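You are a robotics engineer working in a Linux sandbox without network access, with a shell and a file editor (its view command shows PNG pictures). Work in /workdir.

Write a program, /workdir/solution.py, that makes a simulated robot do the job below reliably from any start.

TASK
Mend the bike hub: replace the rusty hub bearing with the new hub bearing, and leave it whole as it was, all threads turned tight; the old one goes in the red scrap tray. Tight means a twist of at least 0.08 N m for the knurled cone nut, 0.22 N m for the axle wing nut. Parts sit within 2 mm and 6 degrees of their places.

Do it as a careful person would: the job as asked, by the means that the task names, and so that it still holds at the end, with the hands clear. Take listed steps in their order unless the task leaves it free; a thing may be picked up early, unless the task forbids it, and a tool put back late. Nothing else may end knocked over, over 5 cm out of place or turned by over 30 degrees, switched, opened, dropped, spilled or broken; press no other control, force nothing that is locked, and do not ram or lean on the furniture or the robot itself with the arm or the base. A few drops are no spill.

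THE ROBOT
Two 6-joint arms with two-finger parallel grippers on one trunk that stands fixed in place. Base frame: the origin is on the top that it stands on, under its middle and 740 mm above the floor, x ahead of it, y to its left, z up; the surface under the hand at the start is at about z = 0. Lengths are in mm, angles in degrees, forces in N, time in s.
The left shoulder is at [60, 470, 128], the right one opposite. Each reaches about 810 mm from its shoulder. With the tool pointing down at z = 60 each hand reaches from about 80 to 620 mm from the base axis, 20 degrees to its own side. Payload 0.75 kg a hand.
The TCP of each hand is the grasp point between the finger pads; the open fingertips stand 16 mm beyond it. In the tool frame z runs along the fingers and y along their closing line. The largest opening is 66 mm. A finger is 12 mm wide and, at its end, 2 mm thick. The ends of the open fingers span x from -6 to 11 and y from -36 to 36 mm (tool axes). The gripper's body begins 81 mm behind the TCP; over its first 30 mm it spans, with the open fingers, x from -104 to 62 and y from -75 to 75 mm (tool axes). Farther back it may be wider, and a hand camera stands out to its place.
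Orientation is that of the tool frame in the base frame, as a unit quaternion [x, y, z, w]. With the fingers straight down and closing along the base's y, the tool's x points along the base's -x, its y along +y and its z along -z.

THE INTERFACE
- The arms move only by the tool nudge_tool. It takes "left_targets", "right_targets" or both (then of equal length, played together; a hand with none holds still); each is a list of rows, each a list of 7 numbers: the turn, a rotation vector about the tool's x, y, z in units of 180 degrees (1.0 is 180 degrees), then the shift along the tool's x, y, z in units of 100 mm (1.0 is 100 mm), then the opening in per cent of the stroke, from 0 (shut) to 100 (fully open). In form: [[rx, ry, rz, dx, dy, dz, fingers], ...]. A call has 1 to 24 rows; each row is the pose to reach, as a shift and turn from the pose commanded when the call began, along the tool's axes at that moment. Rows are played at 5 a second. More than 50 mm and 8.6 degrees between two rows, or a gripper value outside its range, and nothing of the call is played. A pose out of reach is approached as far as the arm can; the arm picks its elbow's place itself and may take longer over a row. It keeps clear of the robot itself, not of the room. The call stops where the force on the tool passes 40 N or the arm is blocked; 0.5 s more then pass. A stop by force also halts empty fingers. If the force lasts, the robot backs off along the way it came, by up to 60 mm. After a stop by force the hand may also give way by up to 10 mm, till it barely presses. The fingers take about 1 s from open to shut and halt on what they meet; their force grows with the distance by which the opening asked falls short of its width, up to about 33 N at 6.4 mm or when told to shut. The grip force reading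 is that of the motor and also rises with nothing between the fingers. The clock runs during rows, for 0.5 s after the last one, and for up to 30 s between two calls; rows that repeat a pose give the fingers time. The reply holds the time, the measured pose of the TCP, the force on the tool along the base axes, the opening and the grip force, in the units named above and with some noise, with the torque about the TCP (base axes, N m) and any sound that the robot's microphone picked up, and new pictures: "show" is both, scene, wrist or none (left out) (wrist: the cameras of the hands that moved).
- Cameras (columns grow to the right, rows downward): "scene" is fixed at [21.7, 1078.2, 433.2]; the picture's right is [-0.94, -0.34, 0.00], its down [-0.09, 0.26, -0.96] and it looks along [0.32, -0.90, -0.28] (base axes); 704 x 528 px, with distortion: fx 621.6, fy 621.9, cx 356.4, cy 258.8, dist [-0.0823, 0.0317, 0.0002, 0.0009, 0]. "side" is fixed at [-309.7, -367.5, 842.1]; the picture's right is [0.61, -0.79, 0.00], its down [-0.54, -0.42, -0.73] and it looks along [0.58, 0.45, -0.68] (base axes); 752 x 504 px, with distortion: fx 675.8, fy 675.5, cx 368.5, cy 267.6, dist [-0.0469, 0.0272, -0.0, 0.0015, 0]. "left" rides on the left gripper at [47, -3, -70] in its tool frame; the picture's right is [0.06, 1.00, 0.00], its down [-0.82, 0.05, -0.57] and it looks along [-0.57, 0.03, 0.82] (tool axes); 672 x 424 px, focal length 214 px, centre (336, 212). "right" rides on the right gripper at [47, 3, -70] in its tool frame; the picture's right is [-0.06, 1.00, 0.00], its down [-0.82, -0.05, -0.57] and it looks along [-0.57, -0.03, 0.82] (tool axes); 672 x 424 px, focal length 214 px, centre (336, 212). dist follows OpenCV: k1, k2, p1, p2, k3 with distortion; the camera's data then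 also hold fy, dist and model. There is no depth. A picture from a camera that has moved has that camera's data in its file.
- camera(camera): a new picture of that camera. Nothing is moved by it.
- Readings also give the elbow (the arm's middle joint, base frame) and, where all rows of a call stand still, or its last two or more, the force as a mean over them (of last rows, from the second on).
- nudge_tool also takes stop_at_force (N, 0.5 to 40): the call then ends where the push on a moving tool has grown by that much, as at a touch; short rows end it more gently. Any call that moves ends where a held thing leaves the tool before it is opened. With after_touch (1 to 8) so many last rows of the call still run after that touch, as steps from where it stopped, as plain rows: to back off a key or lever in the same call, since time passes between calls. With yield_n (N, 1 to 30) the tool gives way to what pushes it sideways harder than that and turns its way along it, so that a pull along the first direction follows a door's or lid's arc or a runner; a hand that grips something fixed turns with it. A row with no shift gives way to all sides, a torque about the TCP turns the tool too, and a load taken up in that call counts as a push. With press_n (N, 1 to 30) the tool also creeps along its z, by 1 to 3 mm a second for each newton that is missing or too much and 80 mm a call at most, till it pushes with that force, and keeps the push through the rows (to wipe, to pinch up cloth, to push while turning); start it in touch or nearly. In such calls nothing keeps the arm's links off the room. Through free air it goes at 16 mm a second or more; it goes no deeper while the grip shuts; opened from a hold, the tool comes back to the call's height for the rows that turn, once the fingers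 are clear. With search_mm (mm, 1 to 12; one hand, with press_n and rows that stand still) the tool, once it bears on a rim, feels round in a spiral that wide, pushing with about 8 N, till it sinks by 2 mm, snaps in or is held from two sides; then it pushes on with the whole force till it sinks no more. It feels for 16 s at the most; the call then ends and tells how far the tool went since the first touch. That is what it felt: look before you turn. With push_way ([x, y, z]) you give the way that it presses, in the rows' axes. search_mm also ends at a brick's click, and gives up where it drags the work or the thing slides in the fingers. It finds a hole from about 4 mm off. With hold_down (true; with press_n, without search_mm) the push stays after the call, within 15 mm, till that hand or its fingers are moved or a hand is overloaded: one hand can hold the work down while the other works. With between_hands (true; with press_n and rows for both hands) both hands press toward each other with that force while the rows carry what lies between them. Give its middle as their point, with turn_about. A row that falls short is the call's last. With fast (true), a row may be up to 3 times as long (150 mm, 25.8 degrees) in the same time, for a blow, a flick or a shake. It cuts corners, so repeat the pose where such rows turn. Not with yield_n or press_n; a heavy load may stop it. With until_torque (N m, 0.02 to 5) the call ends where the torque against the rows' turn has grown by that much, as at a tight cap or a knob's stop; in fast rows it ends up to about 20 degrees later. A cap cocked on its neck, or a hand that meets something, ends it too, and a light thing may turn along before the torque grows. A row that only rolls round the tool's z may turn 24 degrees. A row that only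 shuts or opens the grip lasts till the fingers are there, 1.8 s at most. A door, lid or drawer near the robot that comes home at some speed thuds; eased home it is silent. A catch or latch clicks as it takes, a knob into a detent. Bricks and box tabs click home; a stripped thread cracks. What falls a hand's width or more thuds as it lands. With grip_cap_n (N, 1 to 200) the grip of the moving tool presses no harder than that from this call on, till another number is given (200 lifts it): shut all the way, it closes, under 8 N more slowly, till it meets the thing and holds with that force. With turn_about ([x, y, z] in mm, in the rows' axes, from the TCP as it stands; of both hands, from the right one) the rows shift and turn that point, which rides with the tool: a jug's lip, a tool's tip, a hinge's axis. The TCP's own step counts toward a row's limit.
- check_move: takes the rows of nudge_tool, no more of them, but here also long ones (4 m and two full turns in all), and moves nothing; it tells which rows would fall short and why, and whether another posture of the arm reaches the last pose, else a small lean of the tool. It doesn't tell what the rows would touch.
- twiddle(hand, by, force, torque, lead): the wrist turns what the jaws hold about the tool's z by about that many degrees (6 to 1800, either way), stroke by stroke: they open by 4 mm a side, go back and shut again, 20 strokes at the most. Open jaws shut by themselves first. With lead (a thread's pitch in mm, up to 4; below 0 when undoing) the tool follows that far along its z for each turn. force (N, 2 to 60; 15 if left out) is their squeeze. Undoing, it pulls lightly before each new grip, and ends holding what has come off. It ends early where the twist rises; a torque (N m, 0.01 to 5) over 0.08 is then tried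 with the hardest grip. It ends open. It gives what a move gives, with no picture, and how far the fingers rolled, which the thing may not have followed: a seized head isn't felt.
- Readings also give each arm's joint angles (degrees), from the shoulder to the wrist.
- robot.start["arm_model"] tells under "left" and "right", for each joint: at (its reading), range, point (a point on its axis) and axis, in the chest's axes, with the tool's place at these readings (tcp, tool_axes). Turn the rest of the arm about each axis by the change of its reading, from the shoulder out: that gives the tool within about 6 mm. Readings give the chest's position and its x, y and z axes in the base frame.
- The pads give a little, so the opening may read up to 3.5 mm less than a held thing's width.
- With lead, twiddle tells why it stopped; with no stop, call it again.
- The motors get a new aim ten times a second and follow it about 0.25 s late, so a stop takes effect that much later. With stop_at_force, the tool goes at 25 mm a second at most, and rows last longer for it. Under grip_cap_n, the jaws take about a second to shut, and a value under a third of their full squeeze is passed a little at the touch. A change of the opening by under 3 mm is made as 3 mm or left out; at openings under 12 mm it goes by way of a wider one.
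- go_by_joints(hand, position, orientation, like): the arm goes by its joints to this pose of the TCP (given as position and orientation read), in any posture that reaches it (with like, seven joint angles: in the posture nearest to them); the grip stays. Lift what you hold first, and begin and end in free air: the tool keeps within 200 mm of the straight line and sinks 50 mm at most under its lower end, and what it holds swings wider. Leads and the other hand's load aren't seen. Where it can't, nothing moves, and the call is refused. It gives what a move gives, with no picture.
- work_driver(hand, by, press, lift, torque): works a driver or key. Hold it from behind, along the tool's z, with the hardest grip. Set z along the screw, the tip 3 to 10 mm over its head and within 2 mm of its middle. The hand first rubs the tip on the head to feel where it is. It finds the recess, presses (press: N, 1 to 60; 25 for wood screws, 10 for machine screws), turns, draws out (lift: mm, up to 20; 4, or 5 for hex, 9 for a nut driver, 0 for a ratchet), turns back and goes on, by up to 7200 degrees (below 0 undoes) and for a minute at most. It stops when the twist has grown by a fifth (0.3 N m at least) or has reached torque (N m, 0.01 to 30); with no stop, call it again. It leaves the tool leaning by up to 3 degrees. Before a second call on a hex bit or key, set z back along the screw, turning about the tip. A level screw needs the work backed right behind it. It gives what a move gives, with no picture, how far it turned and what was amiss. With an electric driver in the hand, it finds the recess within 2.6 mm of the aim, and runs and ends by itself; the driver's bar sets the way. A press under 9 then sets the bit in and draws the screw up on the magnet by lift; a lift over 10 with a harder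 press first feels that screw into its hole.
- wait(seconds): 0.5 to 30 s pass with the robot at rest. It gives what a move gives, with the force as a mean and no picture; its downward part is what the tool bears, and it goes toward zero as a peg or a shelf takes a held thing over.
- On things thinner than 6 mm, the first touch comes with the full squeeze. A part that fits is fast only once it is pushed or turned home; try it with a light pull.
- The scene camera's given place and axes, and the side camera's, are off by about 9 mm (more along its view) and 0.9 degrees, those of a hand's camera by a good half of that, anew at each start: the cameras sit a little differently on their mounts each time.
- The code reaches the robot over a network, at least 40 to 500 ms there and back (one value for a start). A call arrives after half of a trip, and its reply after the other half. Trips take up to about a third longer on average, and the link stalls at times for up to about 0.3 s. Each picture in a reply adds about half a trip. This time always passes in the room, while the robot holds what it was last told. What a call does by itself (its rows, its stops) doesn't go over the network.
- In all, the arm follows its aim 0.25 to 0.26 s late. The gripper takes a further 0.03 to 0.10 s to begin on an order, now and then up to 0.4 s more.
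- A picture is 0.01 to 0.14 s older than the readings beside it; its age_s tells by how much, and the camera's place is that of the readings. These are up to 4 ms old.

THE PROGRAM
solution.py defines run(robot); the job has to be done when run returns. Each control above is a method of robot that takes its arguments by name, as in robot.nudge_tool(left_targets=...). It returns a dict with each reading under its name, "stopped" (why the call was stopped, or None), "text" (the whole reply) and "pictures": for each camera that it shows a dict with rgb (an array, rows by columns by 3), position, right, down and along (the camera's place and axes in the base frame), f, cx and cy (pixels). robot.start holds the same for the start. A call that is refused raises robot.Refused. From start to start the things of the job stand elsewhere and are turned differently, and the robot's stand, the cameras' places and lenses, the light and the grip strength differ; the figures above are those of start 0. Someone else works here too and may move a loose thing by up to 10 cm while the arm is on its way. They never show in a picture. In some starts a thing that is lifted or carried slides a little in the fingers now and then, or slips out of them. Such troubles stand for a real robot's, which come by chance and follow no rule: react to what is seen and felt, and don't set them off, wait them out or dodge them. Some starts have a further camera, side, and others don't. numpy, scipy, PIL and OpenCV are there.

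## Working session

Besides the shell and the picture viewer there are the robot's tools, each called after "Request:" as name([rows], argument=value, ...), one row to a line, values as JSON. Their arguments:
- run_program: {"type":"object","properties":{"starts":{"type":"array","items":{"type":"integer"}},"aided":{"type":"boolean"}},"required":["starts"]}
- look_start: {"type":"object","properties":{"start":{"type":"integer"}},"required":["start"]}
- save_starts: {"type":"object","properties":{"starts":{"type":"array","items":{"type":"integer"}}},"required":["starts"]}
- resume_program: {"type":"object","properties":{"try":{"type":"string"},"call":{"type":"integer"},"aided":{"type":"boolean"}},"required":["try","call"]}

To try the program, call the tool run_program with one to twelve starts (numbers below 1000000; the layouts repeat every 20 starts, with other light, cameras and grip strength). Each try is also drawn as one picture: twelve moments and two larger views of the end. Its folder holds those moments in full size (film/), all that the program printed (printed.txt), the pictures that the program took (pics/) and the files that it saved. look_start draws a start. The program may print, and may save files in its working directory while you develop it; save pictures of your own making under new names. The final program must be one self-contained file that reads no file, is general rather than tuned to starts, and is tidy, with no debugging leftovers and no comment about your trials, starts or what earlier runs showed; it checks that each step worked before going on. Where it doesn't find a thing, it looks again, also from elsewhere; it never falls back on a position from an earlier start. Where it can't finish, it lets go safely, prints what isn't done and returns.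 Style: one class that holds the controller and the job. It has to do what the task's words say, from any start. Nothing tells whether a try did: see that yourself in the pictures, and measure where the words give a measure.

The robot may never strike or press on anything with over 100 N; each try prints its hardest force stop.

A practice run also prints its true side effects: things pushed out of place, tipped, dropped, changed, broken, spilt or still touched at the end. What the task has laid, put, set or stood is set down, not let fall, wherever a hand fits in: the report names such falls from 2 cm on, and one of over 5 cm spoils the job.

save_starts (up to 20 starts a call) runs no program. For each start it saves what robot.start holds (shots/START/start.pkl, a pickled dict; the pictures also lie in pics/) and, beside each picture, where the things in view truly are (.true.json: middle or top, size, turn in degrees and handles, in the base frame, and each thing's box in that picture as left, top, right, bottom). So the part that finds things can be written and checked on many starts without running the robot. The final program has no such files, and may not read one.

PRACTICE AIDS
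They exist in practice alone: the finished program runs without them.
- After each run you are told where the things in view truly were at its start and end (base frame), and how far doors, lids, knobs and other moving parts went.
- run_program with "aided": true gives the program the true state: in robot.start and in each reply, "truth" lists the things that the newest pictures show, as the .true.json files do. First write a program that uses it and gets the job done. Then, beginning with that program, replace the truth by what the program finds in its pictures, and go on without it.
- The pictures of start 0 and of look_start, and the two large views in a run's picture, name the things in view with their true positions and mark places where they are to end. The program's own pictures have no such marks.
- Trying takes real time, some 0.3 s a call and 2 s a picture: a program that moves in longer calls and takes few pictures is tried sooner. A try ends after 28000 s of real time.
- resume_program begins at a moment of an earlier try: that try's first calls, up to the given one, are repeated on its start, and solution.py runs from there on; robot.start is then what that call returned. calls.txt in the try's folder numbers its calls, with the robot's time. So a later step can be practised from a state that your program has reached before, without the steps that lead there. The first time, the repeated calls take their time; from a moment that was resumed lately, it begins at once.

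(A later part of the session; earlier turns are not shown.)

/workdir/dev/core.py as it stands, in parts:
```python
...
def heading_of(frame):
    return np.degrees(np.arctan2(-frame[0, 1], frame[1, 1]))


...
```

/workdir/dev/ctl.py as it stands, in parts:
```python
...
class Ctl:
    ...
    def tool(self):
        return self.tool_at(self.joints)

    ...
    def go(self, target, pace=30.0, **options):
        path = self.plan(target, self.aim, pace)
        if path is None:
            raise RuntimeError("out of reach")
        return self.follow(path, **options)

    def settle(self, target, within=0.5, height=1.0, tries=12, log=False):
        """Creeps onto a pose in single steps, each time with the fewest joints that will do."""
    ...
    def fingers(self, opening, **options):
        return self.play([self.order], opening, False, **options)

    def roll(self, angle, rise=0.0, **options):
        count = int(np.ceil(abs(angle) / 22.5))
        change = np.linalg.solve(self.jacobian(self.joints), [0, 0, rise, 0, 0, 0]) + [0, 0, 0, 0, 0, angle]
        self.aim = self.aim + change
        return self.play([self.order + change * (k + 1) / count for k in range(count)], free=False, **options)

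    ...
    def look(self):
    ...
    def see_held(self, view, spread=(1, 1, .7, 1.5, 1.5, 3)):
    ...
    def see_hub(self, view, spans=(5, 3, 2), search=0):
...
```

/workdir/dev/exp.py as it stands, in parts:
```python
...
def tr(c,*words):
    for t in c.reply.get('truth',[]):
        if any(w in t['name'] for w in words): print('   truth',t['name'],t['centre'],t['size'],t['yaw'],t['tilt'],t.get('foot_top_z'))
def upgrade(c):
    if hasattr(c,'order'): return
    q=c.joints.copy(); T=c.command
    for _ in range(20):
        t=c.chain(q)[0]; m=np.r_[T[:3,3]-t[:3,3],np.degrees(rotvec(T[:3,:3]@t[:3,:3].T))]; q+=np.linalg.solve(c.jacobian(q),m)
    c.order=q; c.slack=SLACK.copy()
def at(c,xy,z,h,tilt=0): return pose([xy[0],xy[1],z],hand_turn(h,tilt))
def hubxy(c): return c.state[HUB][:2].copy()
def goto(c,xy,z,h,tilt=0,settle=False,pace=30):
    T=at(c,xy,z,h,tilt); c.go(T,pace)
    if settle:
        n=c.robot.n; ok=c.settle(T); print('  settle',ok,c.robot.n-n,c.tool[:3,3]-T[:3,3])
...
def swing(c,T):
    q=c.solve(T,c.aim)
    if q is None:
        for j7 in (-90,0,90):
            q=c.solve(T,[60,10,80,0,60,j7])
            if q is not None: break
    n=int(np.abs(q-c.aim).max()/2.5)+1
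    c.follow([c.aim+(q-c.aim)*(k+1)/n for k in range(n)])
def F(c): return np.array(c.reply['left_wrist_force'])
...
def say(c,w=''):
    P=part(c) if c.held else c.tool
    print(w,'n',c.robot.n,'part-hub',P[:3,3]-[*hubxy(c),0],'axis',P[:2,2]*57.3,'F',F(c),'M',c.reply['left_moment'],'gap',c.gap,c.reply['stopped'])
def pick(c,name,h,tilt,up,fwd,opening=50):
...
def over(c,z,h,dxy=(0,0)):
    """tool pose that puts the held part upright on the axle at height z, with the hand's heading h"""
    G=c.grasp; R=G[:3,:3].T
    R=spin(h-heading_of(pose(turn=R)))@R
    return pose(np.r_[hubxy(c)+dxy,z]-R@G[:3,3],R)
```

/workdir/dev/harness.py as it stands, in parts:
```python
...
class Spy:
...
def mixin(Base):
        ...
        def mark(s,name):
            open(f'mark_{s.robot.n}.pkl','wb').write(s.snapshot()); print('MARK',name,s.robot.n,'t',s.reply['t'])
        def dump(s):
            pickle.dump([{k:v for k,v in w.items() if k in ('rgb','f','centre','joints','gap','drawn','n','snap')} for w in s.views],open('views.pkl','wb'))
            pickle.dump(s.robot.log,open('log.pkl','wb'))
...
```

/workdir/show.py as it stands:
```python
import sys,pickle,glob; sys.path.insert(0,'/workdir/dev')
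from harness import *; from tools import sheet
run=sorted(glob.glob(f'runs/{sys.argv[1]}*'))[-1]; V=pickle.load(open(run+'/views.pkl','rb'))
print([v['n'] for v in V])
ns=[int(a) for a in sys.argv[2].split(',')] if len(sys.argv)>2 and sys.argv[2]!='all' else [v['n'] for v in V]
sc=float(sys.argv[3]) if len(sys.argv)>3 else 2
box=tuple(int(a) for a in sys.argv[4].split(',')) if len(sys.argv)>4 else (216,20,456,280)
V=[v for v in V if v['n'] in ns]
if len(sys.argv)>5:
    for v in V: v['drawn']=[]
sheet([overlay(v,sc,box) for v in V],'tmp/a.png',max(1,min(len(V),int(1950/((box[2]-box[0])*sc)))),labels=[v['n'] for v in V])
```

View /workdir/tmp/a.png

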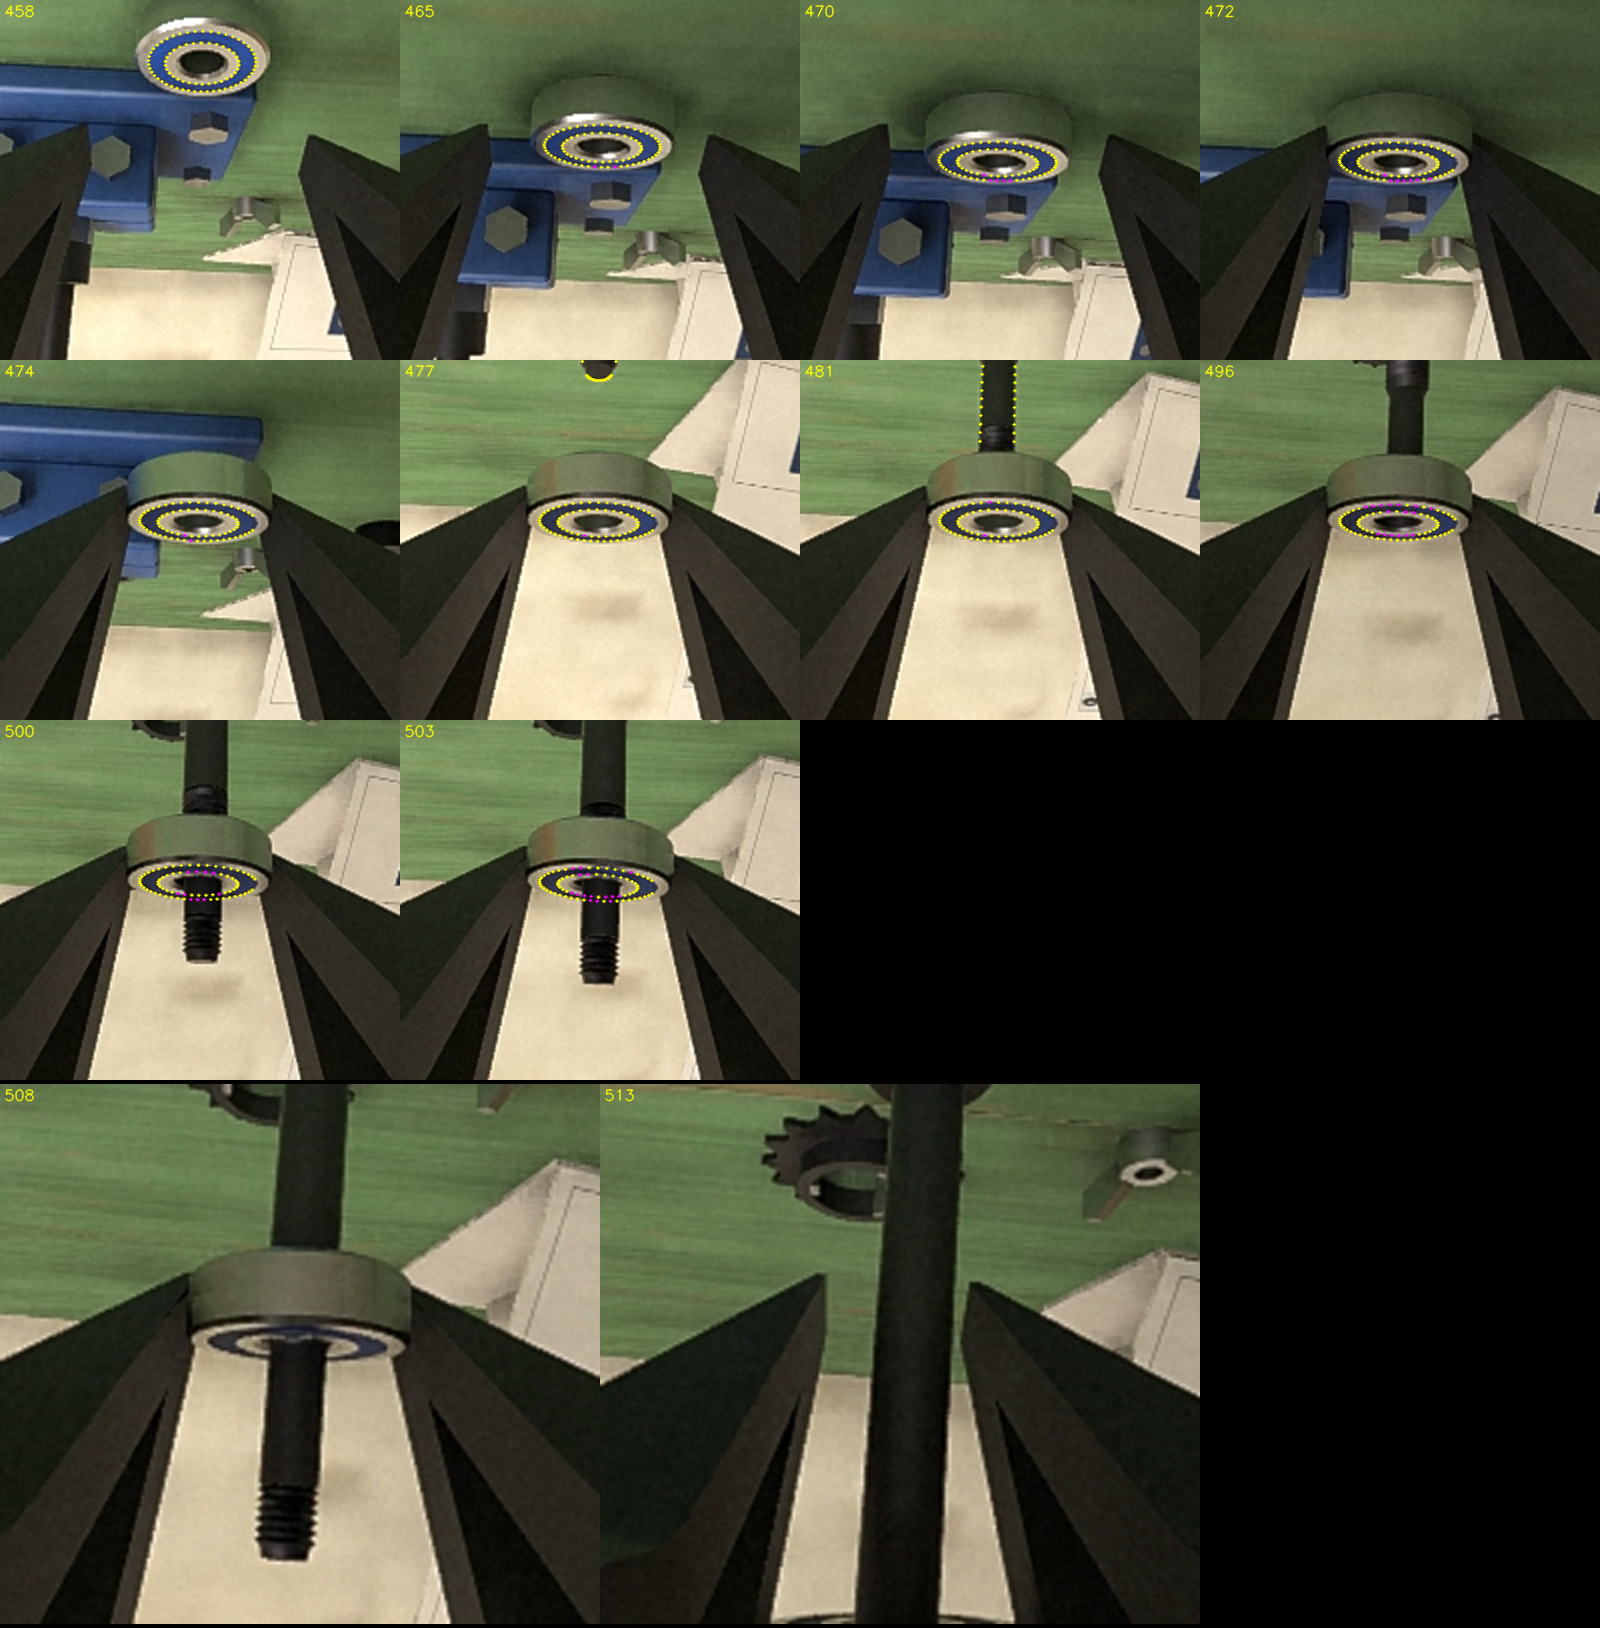

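```bash
cd /workdir; cat > solution.py <<'E'
import sys; sys.path.insert(0,'/workdir/dev')
from exp import *
def run(robot):
    c=mixin(Ctl)(robot); upgrade(c)
    try:
        c.go(over(c,134,0),3,free=False); c.fingers(50); c.held=None; c.look(); tr(c,'new')
        goto(c,hubxy(c)-[30,0],200,0,38); c.look(); tr(c,'new')
        c.things['shell']=dict(place=np.array([151,225.5,0.]),turn=-90)
        swing(c,at(c,[151,225],200,-90))
        pick(c,'shell',-90,0,77,0,60)
        goto(c,c.tool[:2,3],275,-90); c.go(over(c,190,-90)); v=c.look(); print(c.see_held(v),c.grasp[:3,3],c.debug); print(c.see_hub(v),c.debug)
        c.go(over(c,170,-90),8); c.settle(over(c,169,-90)); v=c.look(); print(c.see_held(v),c.grasp[:3,3],c.debug); print(c.see_hub(v),c.debug)
        c.settle(over(c,168,-90)); say(c); c.mark('shell over axle')
        for z in (163,158,153,148,143,138,133,128,122,116,110,100,90,80,70,60,50,42,36,32,28):
            c.go(over(c,z,-90),3,free=False); say(c,z)
            if z in (143,122,100,50,28): v=c.look(); print(c.see_held(v),c.grasp[:3,3],c.debug); tr(c,'new','shell')
            if c.reply['stopped'] or F(c)[2]>32: break
        c.mark('shell pushed')
    finally: c.dump()
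E
echo /workdir/runs/019_start0/mark_503.pkl > resume.txt
```

```text
(no output)
```

Request:
resume_program(try="019_start0", call=503, aided=true)

```text
start 0: the program ran to its end; ended at 880 s after 58 calls; force stops 0; side effects: bh shell is still touched; picture: runs/021_start0/film.png
truly, at the start (base frame, mm): new hub bearing middle [209.0, 139.0, 5.0], turned 115.0 degrees; flanged hub shell middle [260.0, 100.0, 93.0], turned -90.0 degrees; three-lug sprocket middle [260.0, 100.0, 123.0], turned -90.0 degrees; axle spacer middle [260.0, 100.0, 150.0], turned -90.0 degrees; knurled cone nut middle [260.0, 100.0, 137.0], turned -90.0 degrees; axle wing nut middle [260.0, 100.0, 166.0], turned -90.0 degrees; scrap top [255.0, -190.0, 4.0], turned -90.0 degrees; red scrap tray middle [255.0, -190.0, 13.0], turned -90.0 degrees; bike hub leaflet middle [572.0, 400.0, 133.0], turned -104.0 degrees
truly, at the end (base frame, mm): flanged hub shell middle [260.0, 99.0, 93.0], turned -89.0 degrees; three-lug sprocket middle [385.0, 90.0, 6.0], turned -90.0 degrees; axle spacer middle [308.0, 228.0, 6.0], turned -60.0 degrees; knurled cone nut middle [236.0, 238.0, 8.0], turned -131.0 degrees; axle wing nut middle [358.0, 177.0, 10.0], turned 150.0 degrees; rusty hub bearing middle [260.0, -194.0, 9.0], turned -140.0 degrees; scrap top [255.0, -190.0, 4.0], turned -90.0 degrees; red scrap tray middle [255.0, -190.0, 13.0], turned -90.0 degrees; bike hub leaflet middle [572.0, 400.0, 133.0], turned -104.0 degrees
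.47 139.57] axis [-0.21  0.32] F [  8.2 -13.8   5.2] M [0.28, 0.04, 0.0] gap 33.0 None
133 n 546 part-hub [  0.08  -0.04 138.93] axis [-0.32  0.6 ] F [ 5.1 -7.6  5.9] M [0.19, 0.05, -0.03] gap 33.0 None
128 n 547 part-hub [ -0.34  -0.95 135.2 ] axis [-0.43  1.  ] F [ 6.2 -9.9 12.5] M [0.37, 0.18, 0.0] gap 33.0 None
122 n 548 part-hub [ -0.4   -1.36 131.4 ] axis [-0.5   1.16] F [ 4.4 -8.1 15.3] M [0.36, 0.22, 0.01] gap 33.0 None
0.9344262295081968 [ 0.23  0.4  76.68] (array([-1.03, -0.15,  0.17, -0.1 ,  0.98, -0.  ]), np.float64(0.9344262295081968), 122)
   truth new hub bearing [260.0, 100.0, 135.0] [29.0, 29.0, 9.0] 118.0 0 [130.0, 139.0]
   truth flanged hub shell [259.0, 100.0, 168.0] [54.0, 54.0, 72.0] -89.0 0 [132.0, 204.0]
116 n 550 part-hub [ -0.24  -0.55 131.47] axis [-0.96  1.4 ] F [ 1.7 -5.7 13.7] M [0.54, 0.14, 0.0] gap 33.0 None
110 n 551 part-hub [  0.21  -1.97 123.57] axis [-0.8  1.6] F [ 1.2 -1.  16.8] M [0.54, 0.12, -0.01] gap 33.0 None
100 n 552 part-hub [  0.22  -2.   111.76] axis [-0.73  1.62] F [ 1.3 -1.1 16.1] M [0.5, 0.16, 0.0] gap 33.0 None
0.9105691056910569 [ 1.44 -0.04 76.64] (array([-1.21, -0.44,  0.02, -0.4 ,  1.16, -0.  ]), np.float64(0.9105691056910569), 123)
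   truth new hub bearing [260.0, 100.0, 115.0] [29.0, 29.0, 9.0] 118.0 1 [110.0, 119.0]
   truth flanged hub shell [260.0, 100.0, 148.0] [54.0, 54.0, 72.0] -89.0 1 [112.0, 185.0]
90 n 554 part-hub [ -0.1  -1.5 106.4] axis [-0.9   1.57] F [ 2.7 -4.  16.4] M [0.66, 0.29, -0.04] gap 33.0 None
80 n 555 part-hub [ 0.17 -1.5  92.29] axis [-0.67  1.32] F [ 0.8 -0.1 15.8] M [0.54, 0.12, -0.03] gap 33.0 None
70 n 556 part-hub [ 0.51 -1.38 82.04] axis [-0.54  1.25] F [ 0.9 -0.3 16.2] M [0.54, 0.22, 0.02] gap 33.0 None
60 n 557 part-hub [ 0.39 -1.52 72.81] axis [-0.46  1.26] F [ 0.2  0.5 16.9] M [0.56, 0.26, -0.04] gap 33.0 None
50 n 558 part-hub [ 0.23 -1.58 62.68] axis [-0.44  1.22] F [ 0.8  0.2 16.6] M [0.57, 0.27, 0.0] gap 33.0 None
0.8130081300813008 [ 1.88 -0.14 76.62] (array([-0.45, -0.09,  0.01, -0.09,  0.37, -0.  ]), np.float64(0.8130081300813008), 123)
   truth new hub bearing [260.0, 100.0, 66.0] [29.0, 29.0, 9.0] 118.0 1 [61.0, 70.0]
   truth flanged hub shell [260.0, 100.0, 99.0] [54.0, 54.0, 72.0] -89.0 1 [63.0, 136.0]
42 n 560 part-hub [ 0.07 -1.39 56.58] axis [-0.6   1.33] F [ 2.  -2.5 21.8] M [0.88, 0.44, -0.07] gap 33.0 None
36 n 561 part-hub [ 0.2  -2.35 56.58] axis [-0.7   1.71] F [-0.8  0.9 32.9] M [1.14, 0.68, -0.05] gap 33.0 None
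MARK shell pushed 561 t 880.1
```

```bash
cd /workdir; head -32 runs/021_start0/printed.txt; python3 show.py 021 all 1.6 216,20,456,280
```

```text
resumed at 503 798.6 798.6
   truth new hub bearing [260.0, 100.0, 141.0] [29.0, 29.0, 9.0] 118.0 0 [136.0, 145.0]
   truth new hub bearing [260.0, 100.0, 141.0] [29.0, 29.0, 9.0] 118.0 0 [136.0, 145.0]
see 0.972972972972973 {'place': array([151.66, 224.44,   0.36]), 'turn': np.float64(-90.0000000833216)}
see 0.8928571428571429 {'place': array([151.94, 224.48,   0.44]), 'turn': np.float64(-90.00000018365529)}
see 0.9 {'place': array([151.88, 224.47,   0.27]), 'turn': np.float64(-90.0000017305647)} [151.99 224.74  76.99] [-0.5  1.1  0.5]
grasp [-0.83  0.63 76.56]
held 0.9173553719008265 [-0.59  0.63 76.77] (array([-0.24,  0.63, -0.22,  0.05,  0.08,  0.  ]), np.float64(0.9173553719008265), 121) 33.2
held 0.9016393442622951 [-0.89  0.64 76.78] (array([ 0.3 ,  0.01, -0.  ,  0.  , -0.25, -0.  ]), np.float64(0.9016393442622951), 122) 33.2
0.9344262295081968 [-0.86  0.55 76.85] (array([-0.03, -0.09, -0.07, -0.03,  0.15,  0.  ]), np.float64(0.9344262295081968), 122)
True (array([ 0.05, -0.4 , -0.05, -0.04, -0.  , -0.01]), np.float64(1.0), 66)
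0.9256198347107438 [-0.88  0.54 76.91] (array([ 0.02, -0.01, -0.06, -0.  ,  0.03,  0.  ]), np.float64(0.9256198347107438), 121)
True (array([-0.33, -0.11, -0.08, -0.01,  0.03,  0.  ]), np.float64(1.0), 67)
 n 538 part-hub [  0.17   0.01 168.22] axis [-0.13  0.2 ] F [  8.8 -16.4   4.7] M [0.24, 0.2, -0.06] gap 33.0 None
MARK shell over axle 538 t 847.7
163 n 539 part-hub [  0.11   0.07 162.9 ] axis [-0.06  0.07] F [ 3.5 -4.6  3.9] M [0.26, 0.05, 0.02] gap 33.0 None
158 n 540 part-hub [ -0.75   0.17 159.5 ] axis [0.09 0.01] F [  7.8 -15.3   4.6] M [0.32, 0.09, -0.01] gap 33.0 None
153 n 541 part-hub [ -1.37   0.98 154.03] axis [ 0.19 -0.15] F [  9.4 -16.6   3.7] M [0.32, 0.05, 0.01] gap 33.0 None
148 n 542 part-hub [ -1.16   0.78 148.24] axis [ 0.15 -0.1 ] F [  9.2 -16.6   3.2] M [0.29, 0.07, -0.03] gap 33.0 None
143 n 543 part-hub [ -0.73  -0.35 142.57] axis [0.01 0.18] F [  9.2 -16.5   4.6] M [0.24, 0.07, -0.04] gap 33.0 None
0.9173553719008265 [-0.81  0.55 76.85] (array([-0.07,  0.02,  0.06,  0.01,  0.03,  0.  ]), np.float64(0.9173553719008265), 121)
   truth new hub bearing [260.0, 100.0, 141.0] [29.0, 29.0, 9.0] 118.0 1 [136.0, 145.0]
   truth flanged hub shell [259.0, 100.0, 179.0] [54.0, 54.0, 72.0] -89.0 0 [143.0, 216.0]
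138 n 545 part-hub [  0.47  -0.47 139.57] axis [-0.21  0.32] F [  8.2 -13.8   5.2] M [0.28, 0.04, 0.0] gap 33.0 None
133 n 546 part-hub [  0.08  -0.04 138.93] axis [-0.32  0.6 ] F [ 5.1 -7.6  5.9] M [0.19, 0.05, -0.03] gap 33.0 None
128 n 547 part-hub [ -0.34  -0.95 135.2 ] axis [-0.43  1.  ] F [ 6.2 -9.9 12.5] M [0.37, 0.18, 0.0] gap 33.0 None
122 n 548 part-hub [ -0.4   -1.36 131.4 ] axis [-0.5   1.16] F [ 4.4 -8.1 15.3] M [0.36, 0.22, 0.01] gap 33.0 None
0.9344262295081968 [ 0.23  0.4  76.68] (array([-1.03, -0.15,  0.17, -0.1 ,  0.98, -0.  ]), np.float64(0.9344262295081968), 122)
   truth new hub bearing [260.0, 100.0, 135.0] [29.0, 29.0, 9.0] 118.0 0 [130.0, 139.0]
   truth flanged hub shell [259.0, 100.0, 168.0] [54.0, 54.0, 72.0] -89.0 0 [132.0, 204.0]
116 n 550 part-hub [ -0.24  -0.55 131.47] axis [-0.96  1.4 ] F [ 1.7 -5.7 13.7] M [0.54, 0.14, 0.0] gap 33.0 None
110 n 551 part-hub [  0.21  -1.97 123.57] axis [-0.8  1.6] F [ 1.2 -1.  16.8] M [0.54, 0.12, -0.01] gap 33.0 None
[506, 508, 513, 523, 528, 530, 532, 535, 538, 544, 549, 553, 559]
```

View /workdir/tmp/a.png

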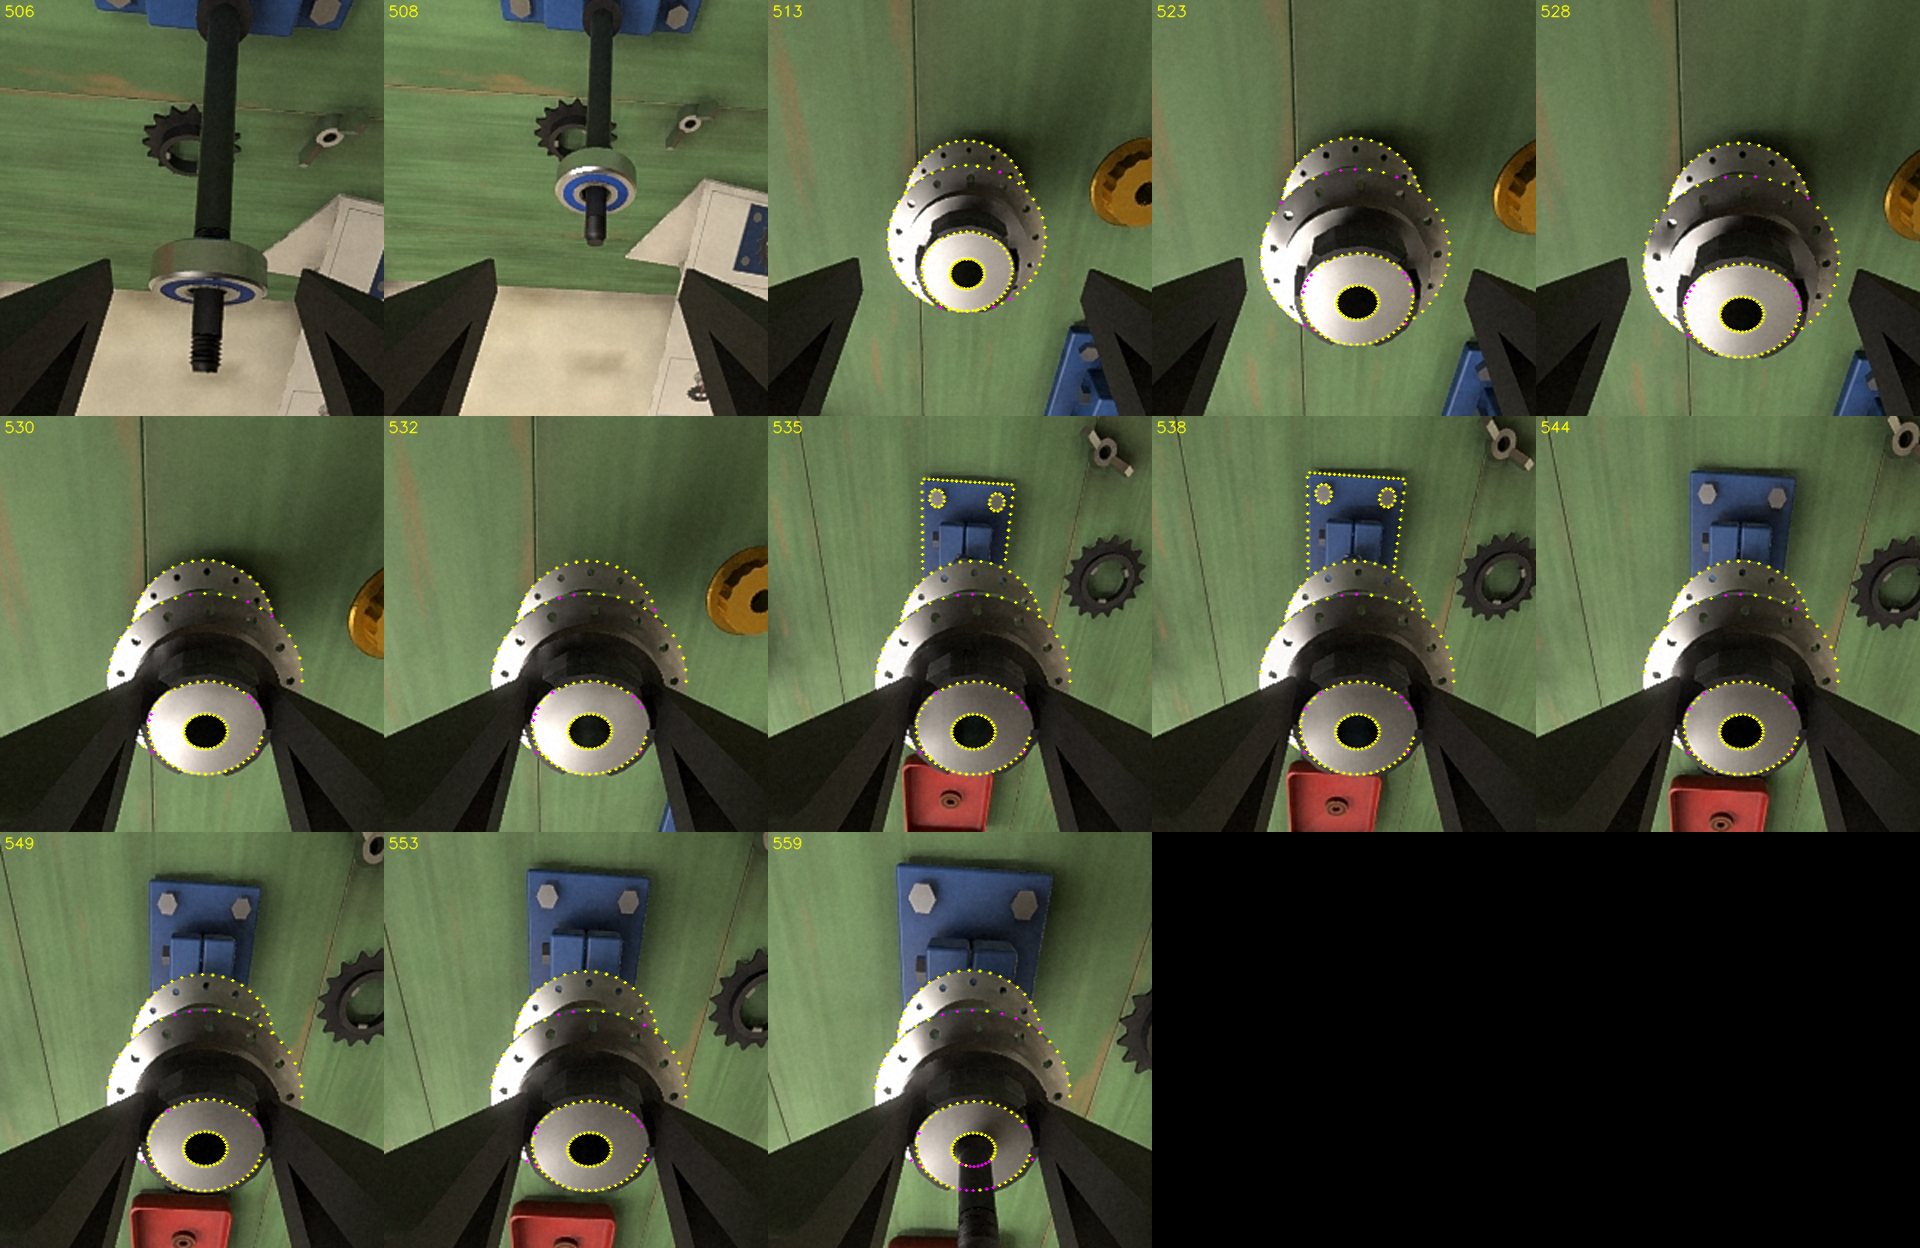

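```bash
cd /workdir; cat >> dev/exp.py <<'E'
def hover(c,z,h,high=250):
    goto(c,c.tool[:2,3],high,heading_of(c.tool)); swing(c,over(c,high-25,h)); c.go(over(c,z+20,h)); v=c.look(); print(c.see_held(v),c.grasp[:3,3],c.debug); print(c.see_hub(v),c.debug)
    c.go(over(c,z+2,h),8); c.settle(over(c,z+1,h)); v=c.look(); print(c.see_held(v),c.grasp[:3,3],c.debug); print(c.see_hub(v),c.debug)
    c.settle(over(c,z,h)); say(c,'hover')
def leave(c,opening=60,z=230):
    c.stack.append(c.held); c.held=None; c.fingers(opening); c.aim=c.joints.copy(); goto(c,hubxy(c),z,heading_of(c.tool),pace=15); v=c.look(); print('left',c.see_hub(v),c.debug)
E
cat > solution.py <<'E'
import sys; sys.path.insert(0,'/workdir/dev')
from exp import *
def run(robot):
    c=mixin(Ctl)(robot); upgrade(c)
    try:
        c.go(over(c,56,-90),5,free=False); say(c); c.stack.append('new'); leave(c); tr(c,'shell')
        c.things['sprocket']=dict(place=np.array([378.9,90.4,0.]),turn=0)
        swing(c,at(c,[379,90],200,-60))
        pick(c,'sprocket',-60,0,21,0,60)
        hover(c,168,-60); c.go(over(c,133,-60),8); c.settle(over(c,132,-60)); say(c); c.look(); c.mark('sprocket over shell')
        for z in (127,122,117,112):
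            c.go(over(c,z,-60),3,free=False); say(c,z)
        c.look(); tr(c,'sprocket','shell'); c.go(over(c,117,-60),5,free=False); leave(c)
        c.things['cone']=dict(place=np.array([230.1,238.5,0.]),turn=0)
        swing(c,at(c,[230,238],200,-60))
        pick(c,'cone',-60,0,21,0,50)
        hover(c,168,30); c.mark('cone over axle')
        for z in (163,158,150,143,138,134,131):
            c.go(over(c,z,30),3,free=False); say(c,z)
        c.look(); tr(c,'cone'); c.mark('cone on thread')
        for k in range(6):
            c.roll(-45,-.13); say(c,c.joints[5])
        c.look(); tr(c,'cone')
    finally: c.dump()
E
echo /workdir/runs/021_start0/mark_561.pkl > resume.txt
```

```text
(no output)
```

Request:
resume_program(try="021_start0", call=561, aided=true)

```text
start 0: the program ran to its end; ended at 1027 s after 116 calls; force stops 0; side effects: bh cone is still touched; picture: runs/022_start0/film.png
truly, at the start (base frame, mm): new hub bearing middle [209.0, 139.0, 5.0], turned 115.0 degrees; flanged hub shell middle [260.0, 100.0, 93.0], turned -90.0 degrees; three-lug sprocket middle [260.0, 100.0, 123.0], turned -90.0 degrees; axle spacer middle [260.0, 100.0, 150.0], turned -90.0 degrees; knurled cone nut middle [260.0, 100.0, 137.0], turned -90.0 degrees; axle wing nut middle [260.0, 100.0, 166.0], turned -90.0 degrees; scrap top [255.0, -190.0, 4.0], turned -90.0 degrees; red scrap tray middle [255.0, -190.0, 13.0], turned -90.0 degrees; bike hub leaflet middle [572.0, 400.0, 133.0], turned -104.0 degrees
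truly, at the end (base frame, mm): flanged hub shell middle [260.0, 99.0, 93.0], turned -89.0 degrees; three-lug sprocket middle [260.0, 99.0, 123.0], turned -89.0 degrees; axle spacer middle [308.0, 228.0, 6.0], turned -60.0 degrees; knurled cone nut middle [260.0, 100.0, 142.0], turned 62.0 degrees; axle wing nut middle [358.0, 177.0, 10.0], turned 150.0 degrees; rusty hub bearing middle [260.0, -194.0, 9.0], turned -140.0 degrees; scrap top [255.0, -190.0, 4.0], turned -90.0 degrees; red scrap tray middle [255.0, -190.0, 13.0], turned -90.0 degrees; bike hub leaflet middle [572.0, 400.0, 133.0], turned -104.0 degrees
), 81) 29.2
held 1.0 [-0.86 -0.01 21.44] (array([ 0.03, -0.02,  0.01, -0.12, -0.07,  0.  ]), np.float64(1.0), 81) 29.2
0.9135802469135802 [-1.14  0.01 21.62] (array([ 0.16, -0.23, -0.18, -0.28, -0.12,  0.  ]), np.float64(0.9135802469135802), 81)
True (array([-0.02,  0.13,  0.2 ,  0.19,  0.03,  0.11]), np.float64(0.900355871886121), 281)
0.9259259259259259 [-1.24 -0.03 21.71] (array([ 0.02, -0.1 , -0.09, -0.59, -0.11,  0.  ]), np.float64(0.9259259259259259), 81)
True (array([ 0.1 , -0.07,  0.11,  0.09,  0.01,  0.08]), np.float64(0.9662447257383966), 237)
hover n 662 part-hub [  0.34   0.17 168.71] axis [-0.14 -0.18] F [-7.7 12.9 -6.2] M [-0.3, -0.06, 0.03] gap 29.2 None
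MARK cone over axle 662 t 1008.9
163 n 663 part-hub [  0.15   0.39 161.13] axis [-0.09 -0.09] F [ 4.6 -7.9  3.3] M [0.32, 0.07, 0.05] gap 29.2 None
158 n 664 part-hub [ -0.1    0.24 158.46] axis [-0.01 -0.05] F [ 1.1 -1.4  4.1] M [0.28, 0.11, 0.0] gap 29.2 None
150 n 665 part-hub [  0.75  -0.28 151.14] axis [ 0.03 -0.1 ] F [ 1.  -0.8  5.3] M [0.31, 0.12, 0.04] gap 29.2 None
143 n 666 part-hub [  0.7   -0.2  143.05] axis [ 0.1  -0.23] F [-1.3  1.1  5.4] M [0.31, 0.13, -0.03] gap 29.2 None
138 n 667 part-hub [  0.77  -0.14 138.93] axis [ 0.07 -0.2 ] F [-0.3  0.5  5.6] M [0.29, 0.15, 0.04] gap 29.2 None
134 n 668 part-hub [ -1.12   0.94 135.1 ] axis [ 0.27 -0.37] F [ 2.2 -3.8 13.7] M [0.43, 0.21, -0.03] gap 28.6 None
131 n 669 part-hub [ -1.03   0.86 134.94] axis [ 0.11 -0.07] F [ 0.4 -1.6 16.1] M [0.49, 0.16, -0.05] gap 28.6 None
   truth knurled cone nut [260.0, 100.0, 143.0] [39.0, 39.0, 15.0] -36.0 0 [135.0, 150.0]
MARK cone on thread 670 t 1019.3
47.79999490323011 n 671 part-hub [ -0.95   0.71 134.17] axis [0.18 0.75] F [-1.3  2.3 13.4] M [0.13, 0.12, 0.04] gap 28.4 None
2.499993185600259 n 672 part-hub [ -0.16   0.77 134.11] axis [0.71 1.38] F [ 1.  -0.8 14.8] M [0.53, 0.08, 0.06] gap 28.4 None
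-42.30000205365168 n 673 part-hub [ -0.37   0.49 133.8 ] axis [1.59 1.43] F [-0.3  1.5 13.5] M [0.48, 0.15, 0.0] gap 28.4 None
-87.5999975032644 n 674 part-hub [ -0.78   0.4  133.48] axis [2.25 0.87] F [-2.4  3.7  9.3] M [0.48, 0.09, 0.01] gap 28.4 None
-132.30000093982056 n 675 part-hub [ -0.53   0.62 133.12] axis [ 2.12 -0.01] F [-0.3  1.4  6. ] M [0.56, 0.06, 0.0] gap 28.4 None
-175.1000023319565 n 676 part-hub [ -0.4    0.36 132.98] axis [ 1.32 -0.52] F [ 1.3 -2.   8.5] M [0.49, -0.03, -0.01] gap 28.4 None
   truth knurled cone nut [260.0, 100.0, 142.0] [39.0, 39.0, 15.0] 62.0 0 [135.0, 150.0]
```

```bash
cd /workdir; head -40 runs/022_start0/printed.txt; python3 show.py 022 all 1.6 216,20,456,280; tail -12 runs/022_start0/trace.txt | cut -c1-400
```

```text
resumed at 561 880.1 880.1
 n 562 part-hub [-0.07 -0.58 63.  ] axis [-0.44  0.86] F [-0.4  3.1 -5.7] M [-0.29, -0.06, 0.01] gap 33.0 None
left True (array([-0.07, -0.5 ,  0.32,  0.07, -0.  , -0.01]), np.float64(0.9295154185022027), 227)
   truth flanged hub shell [260.0, 99.0, 93.0] [54.0, 54.0, 72.0] -89.0 0 [57.0, 129.0]
see 0.8647342995169082 {'place': array([379.11,  90.01,  -0.04]), 'turn': np.float64(-0.02991232415652122)}
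see 0.8789473684210526 {'place': array([379.25,  89.93,  -0.36]), 'turn': np.float64(-0.04182354469168525)}
see 0.9130434782608695 {'place': array([379.16,  89.83,  -0.4 ]), 'turn': np.float64(-0.0023801518555274276)} [379.2   88.62  20.91] [-3.3  4.1 -0.4]
grasp [ 0.78  0.34 21.37]
held 0.8734177215189873 [ 0.84 -0.01 21.28] (array([-0.04,  0.04,  0.09,  0.23, -0.03, -0.06]), np.float64(0.8734177215189873), 158) 41.8
held 0.9050632911392406 [ 0.81 -0.04 21.27] (array([-0.01, -0.04,  0.01, -0.24, -0.1 , -0.05]), np.float64(0.9050632911392406), 158) 41.8
0.879746835443038 [ 0.8  -0.03 21.26] (array([ 0.01, -0.  ,  0.  ,  0.01,  0.01, -0.  ]), np.float64(0.879746835443038), 158)
True (array([-0.07, -0.34,  0.04,  0.07, -0.02,  0.01]), np.float64(0.963302752293578), 109)
0.9240506329113924 [ 0.78 -0.02 21.3 ] (array([ 0.02, -0.02, -0.04, -0.02, -0.01, -0.04]), np.float64(0.9240506329113924), 158)
True (array([ 0.3 ,  0.21, -0.33,  0.01, -0.01,  0.  ]), np.float64(0.8758620689655172), 145)
hover n 611 part-hub [  1.34  -0.23 168.55] axis [-1.32  0.66] F [ 4.8 -8.6  1.1] M [-0.36, -0.07, 0.01] gap 41.8 None
 n 614 part-hub [ -0.07   0.3  132.23] axis [-0.09  0.27] F [  6.1 -13.3   0.3] M [0.17, 0.21, 0.01] gap 41.8 None
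MARK sprocket over shell 615 t 944.7
127 n 616 part-hub [ -0.1    0.89 128.98] axis [-0.11  0.23] F [ 0.6 -1.9  7.8] M [0.28, 0.15, -0.06] gap 41.8 None
122 n 617 part-hub [ -0.13   0.39 123.09] axis [-0.1   0.23] F [ 0.6 -1.   5.4] M [0.25, 0.16, -0.01] gap 41.8 None
117 n 618 part-hub [  0.03   0.08 118.74] axis [-0.04  0.12] F [ 1.2 -1.8  4.4] M [0.24, 0.17, 0.0] gap 41.8 None
112 n 619 part-hub [  0.45  -0.42 117.15] axis [-0.14  0.29] F [ 2.6 -4.9 14.1] M [0.49, 0.26, -0.03] gap 41.8 None
   truth flanged hub shell [260.0, 99.0, 93.0] [54.0, 54.0, 72.0] -89.0 0 [57.0, 129.0]
   truth three-lug sprocket [261.0, 99.0, 123.0] [69.0, 69.0, 12.0] -90.0 0 [117.0, 129.0]
left True (array([ 0.05, -0.25,  0.96,  0.02,  0.03,  0.1 ]), np.float64(0.8825065274151436), 383)
see 0.911504424778761 {'place': array([230.66, 237.13,   0.44]), 'turn': np.float64(2.6499547189354224e-07)}
see 0.9553571428571429 {'place': array([230.58, 237.05,   0.66]), 'turn': np.float64(5.700385641883296e-07)}
see 1.0 {'place': array([230.67, 237.13,   0.65]), 'turn': np.float64(2.3480838122696366e-06)} [230.28 237.92  21.89] [ 1.9 -2.6 -6.7]
grasp [-0.9  -0.11 21.56]
held 1.0 [-0.83 -0.03 21.45] (array([-0.06,  0.04,  0.11,  0.09, -0.21,  0.  ]), np.float64(1.0), 81) 29.2
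held 1.0 [-0.86 -0.01 21.44] (array([ 0.03, -0.02,  0.01, -0.12, -0.07,  0.  ]), np.float64(1.0), 81) 29.2
0.9135802469135802 [-1.14  0.01 21.62] (array([ 0.16, -0.23, -0.18, -0.28, -0.12,  0.  ]), np.float64(0.9135802469135802), 81)
True (array([-0.02,  0.13,  0.2 ,  0.19,  0.03,  0.11]), np.float64(0.900355871886121), 281)
0.9259259259259259 [-1.24 -0.03 21.71] (array([ 0.02, -0.1 , -0.09, -0.59, -0.11,  0.  ]), np.float64(0.9259259259259259), 81)
True (array([ 0.1 , -0.07,  0.11,  0.09,  0.01,  0.08]), np.float64(0.9662447257383966), 237)
hover n 662 part-hub [  0.34   0.17 168.71] axis [-0.14 -0.18] F [-7.7 12.9 -6.2] M [-0.3, -0.06, 0.03] gap 29.2 None
MARK cone over axle 662 t 1008.9
163 n 663 part-hub [  0.15   0.39 161.13] axis [-0.09 -0.09] F [ 4.6 -7.9  3.3] M [0.32, 0.07, 0.05] gap 29.2 None
158 n 664 part-hub [ -0.1    0.24 158.46] axis [-0.01 -0.05] F [ 1.1 -1.4  4.1] M [0.28, 0.11, 0.0] gap 29.2 None
150 n 665 part-hub [  0.75  -0.28 151.14] axis [ 0.03 -0.1 ] F [ 1.  -0.8  5.3] M [0.31, 0.12, 0.04] gap 29.2 None
143 n 666 part-hub [  0.7   -0.2  143.05] axis [ 0.1  -0.23] F [-1.3  1.1  5.4] M [0.31, 0.13, -0.03] gap 29.2 None
[565, 568, 572, 585, 587, 589, 593, 599, 615, 620, 624, 627, 632, 645, 647, 649, 654, 660, 670, 677]
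666 nudge_tool t=1014.5 {'left_targets': 4} p=[255.6, 90.1, 164.6] F=[-1.3, 1.1, 5.4] M=[0.31, 0.13, -0.03] gap=29.2,32.8 q=[61.8, 12.8, 0.0, 85.5, 2.1, 80.0, 92.2] []
667 nudge_tool t=1015.8 {'left_targets': 3} p=[255.7, 90.2, 160.5] F=[-0.3, 0.5, 5.6] M=[0.29, 0.15, 0.04] gap=29.2,33.1 q=[61.8, 12.9, 0.0, 86.2, 2.1, 79.2, 92.2] []
668 nudge_tool t=1017.2 {'left_targets': 3} p=[253.9, 91.2, 156.6] F=[2.2, -3.8, 13.7] M=[0.43, 0.21, -0.03] gap=28.6,33.2 q=[61.9, 12.8, 0.0, 87.0, 2.2, 78.7, 92.1] []
669 nudge_tool t=1018.4 {'left_targets': 2} p=[253.9, 91.3, 156.5] F=[0.4, -1.6, 16.1] M=[0.49, 0.16, -0.05] gap=28.6,33.0 q=[61.9, 12.6, 0.0, 87.3, 2.2, 78.2, 92.1] []
670 nudge_tool t=1019.3 {'left_targets': 1, 'show': 'wrist'} p=[253.9, 91.3, 156.4] F=[0.9, -1.4, 16.6] M=[0.48, 0.15, 0.0] gap=28.4,32.8 q=[61.9, 12.6, 0.0, 87.3, 2.2, 78.2, 92.1] []
671 nudge_tool t=1020.5 {'left_targets': 2} p=[253.8, 92.2, 155.6] F=[-1.3, 2.3, 13.4] M=[0.13, 0.12, 0.04] gap=28.4,32.8 q=[61.8, 12.5, 0.0, 87.7, 2.1, 78.1, 47.8] []
672 nudge_tool t=1021.7 {'left_targets': 2} p=[255.2, 93.0, 155.5] F=[1.0, -0.8, 14.8] M=[0.53, 0.08, 0.06] gap=28.4,33.5 q=[61.8, 12.4, 0.0, 87.8, 1.9, 78.0, 2.5] []
673 nudge_tool t=1022.8 {'left_targets': 2} p=[255.8, 93.0, 155.2] F=[-0.3, 1.5, 13.5] M=[0.48, 0.15, 0.0] gap=28.4,32.6 q=[61.7, 12.4, 0.0, 87.8, 1.8, 77.7, -42.3] []
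674 nudge_tool t=1024.0 {'left_targets': 2} p=[256.2, 92.4, 154.9] F=[-2.4, 3.7, 9.3] M=[0.48, 0.09, 0.01] gap=28.4,32.6 q=[61.7, 12.4, 0.0, 87.9, 1.9, 77.5, -87.6] []
675 nudge_tool t=1025.1 {'left_targets': 2} p=[256.5, 91.8, 154.6] F=[-0.3, 1.4, 6.0] M=[0.56, 0.06, 0.0] gap=28.4,33.2 q=[61.7, 12.5, 0.0, 87.9, 1.9, 77.3, -132.3] []
676 nudge_tool t=1026.2 {'left_targets': 2} p=[256.0, 90.9, 154.5] F=[1.3, -2.0, 8.5] M=[0.49, -0.03, -0.01] gap=28.4,32.8 q=[61.8, 12.5, 0.0, 87.9, 1.9, 77.1, -175.1] []
677 nudge_tool t=1027.1 {'left_targets': 1, 'show': 'wrist'} p=[256.0, 90.9, 154.5] F=[2.9, -2.7, 9.5] M=[0.41, 0.01, 0.04] gap=28.4,33.3 q=[61.8, 12.5, 0.0, 87.9, 1.9, 77.1, -175.3] []
```

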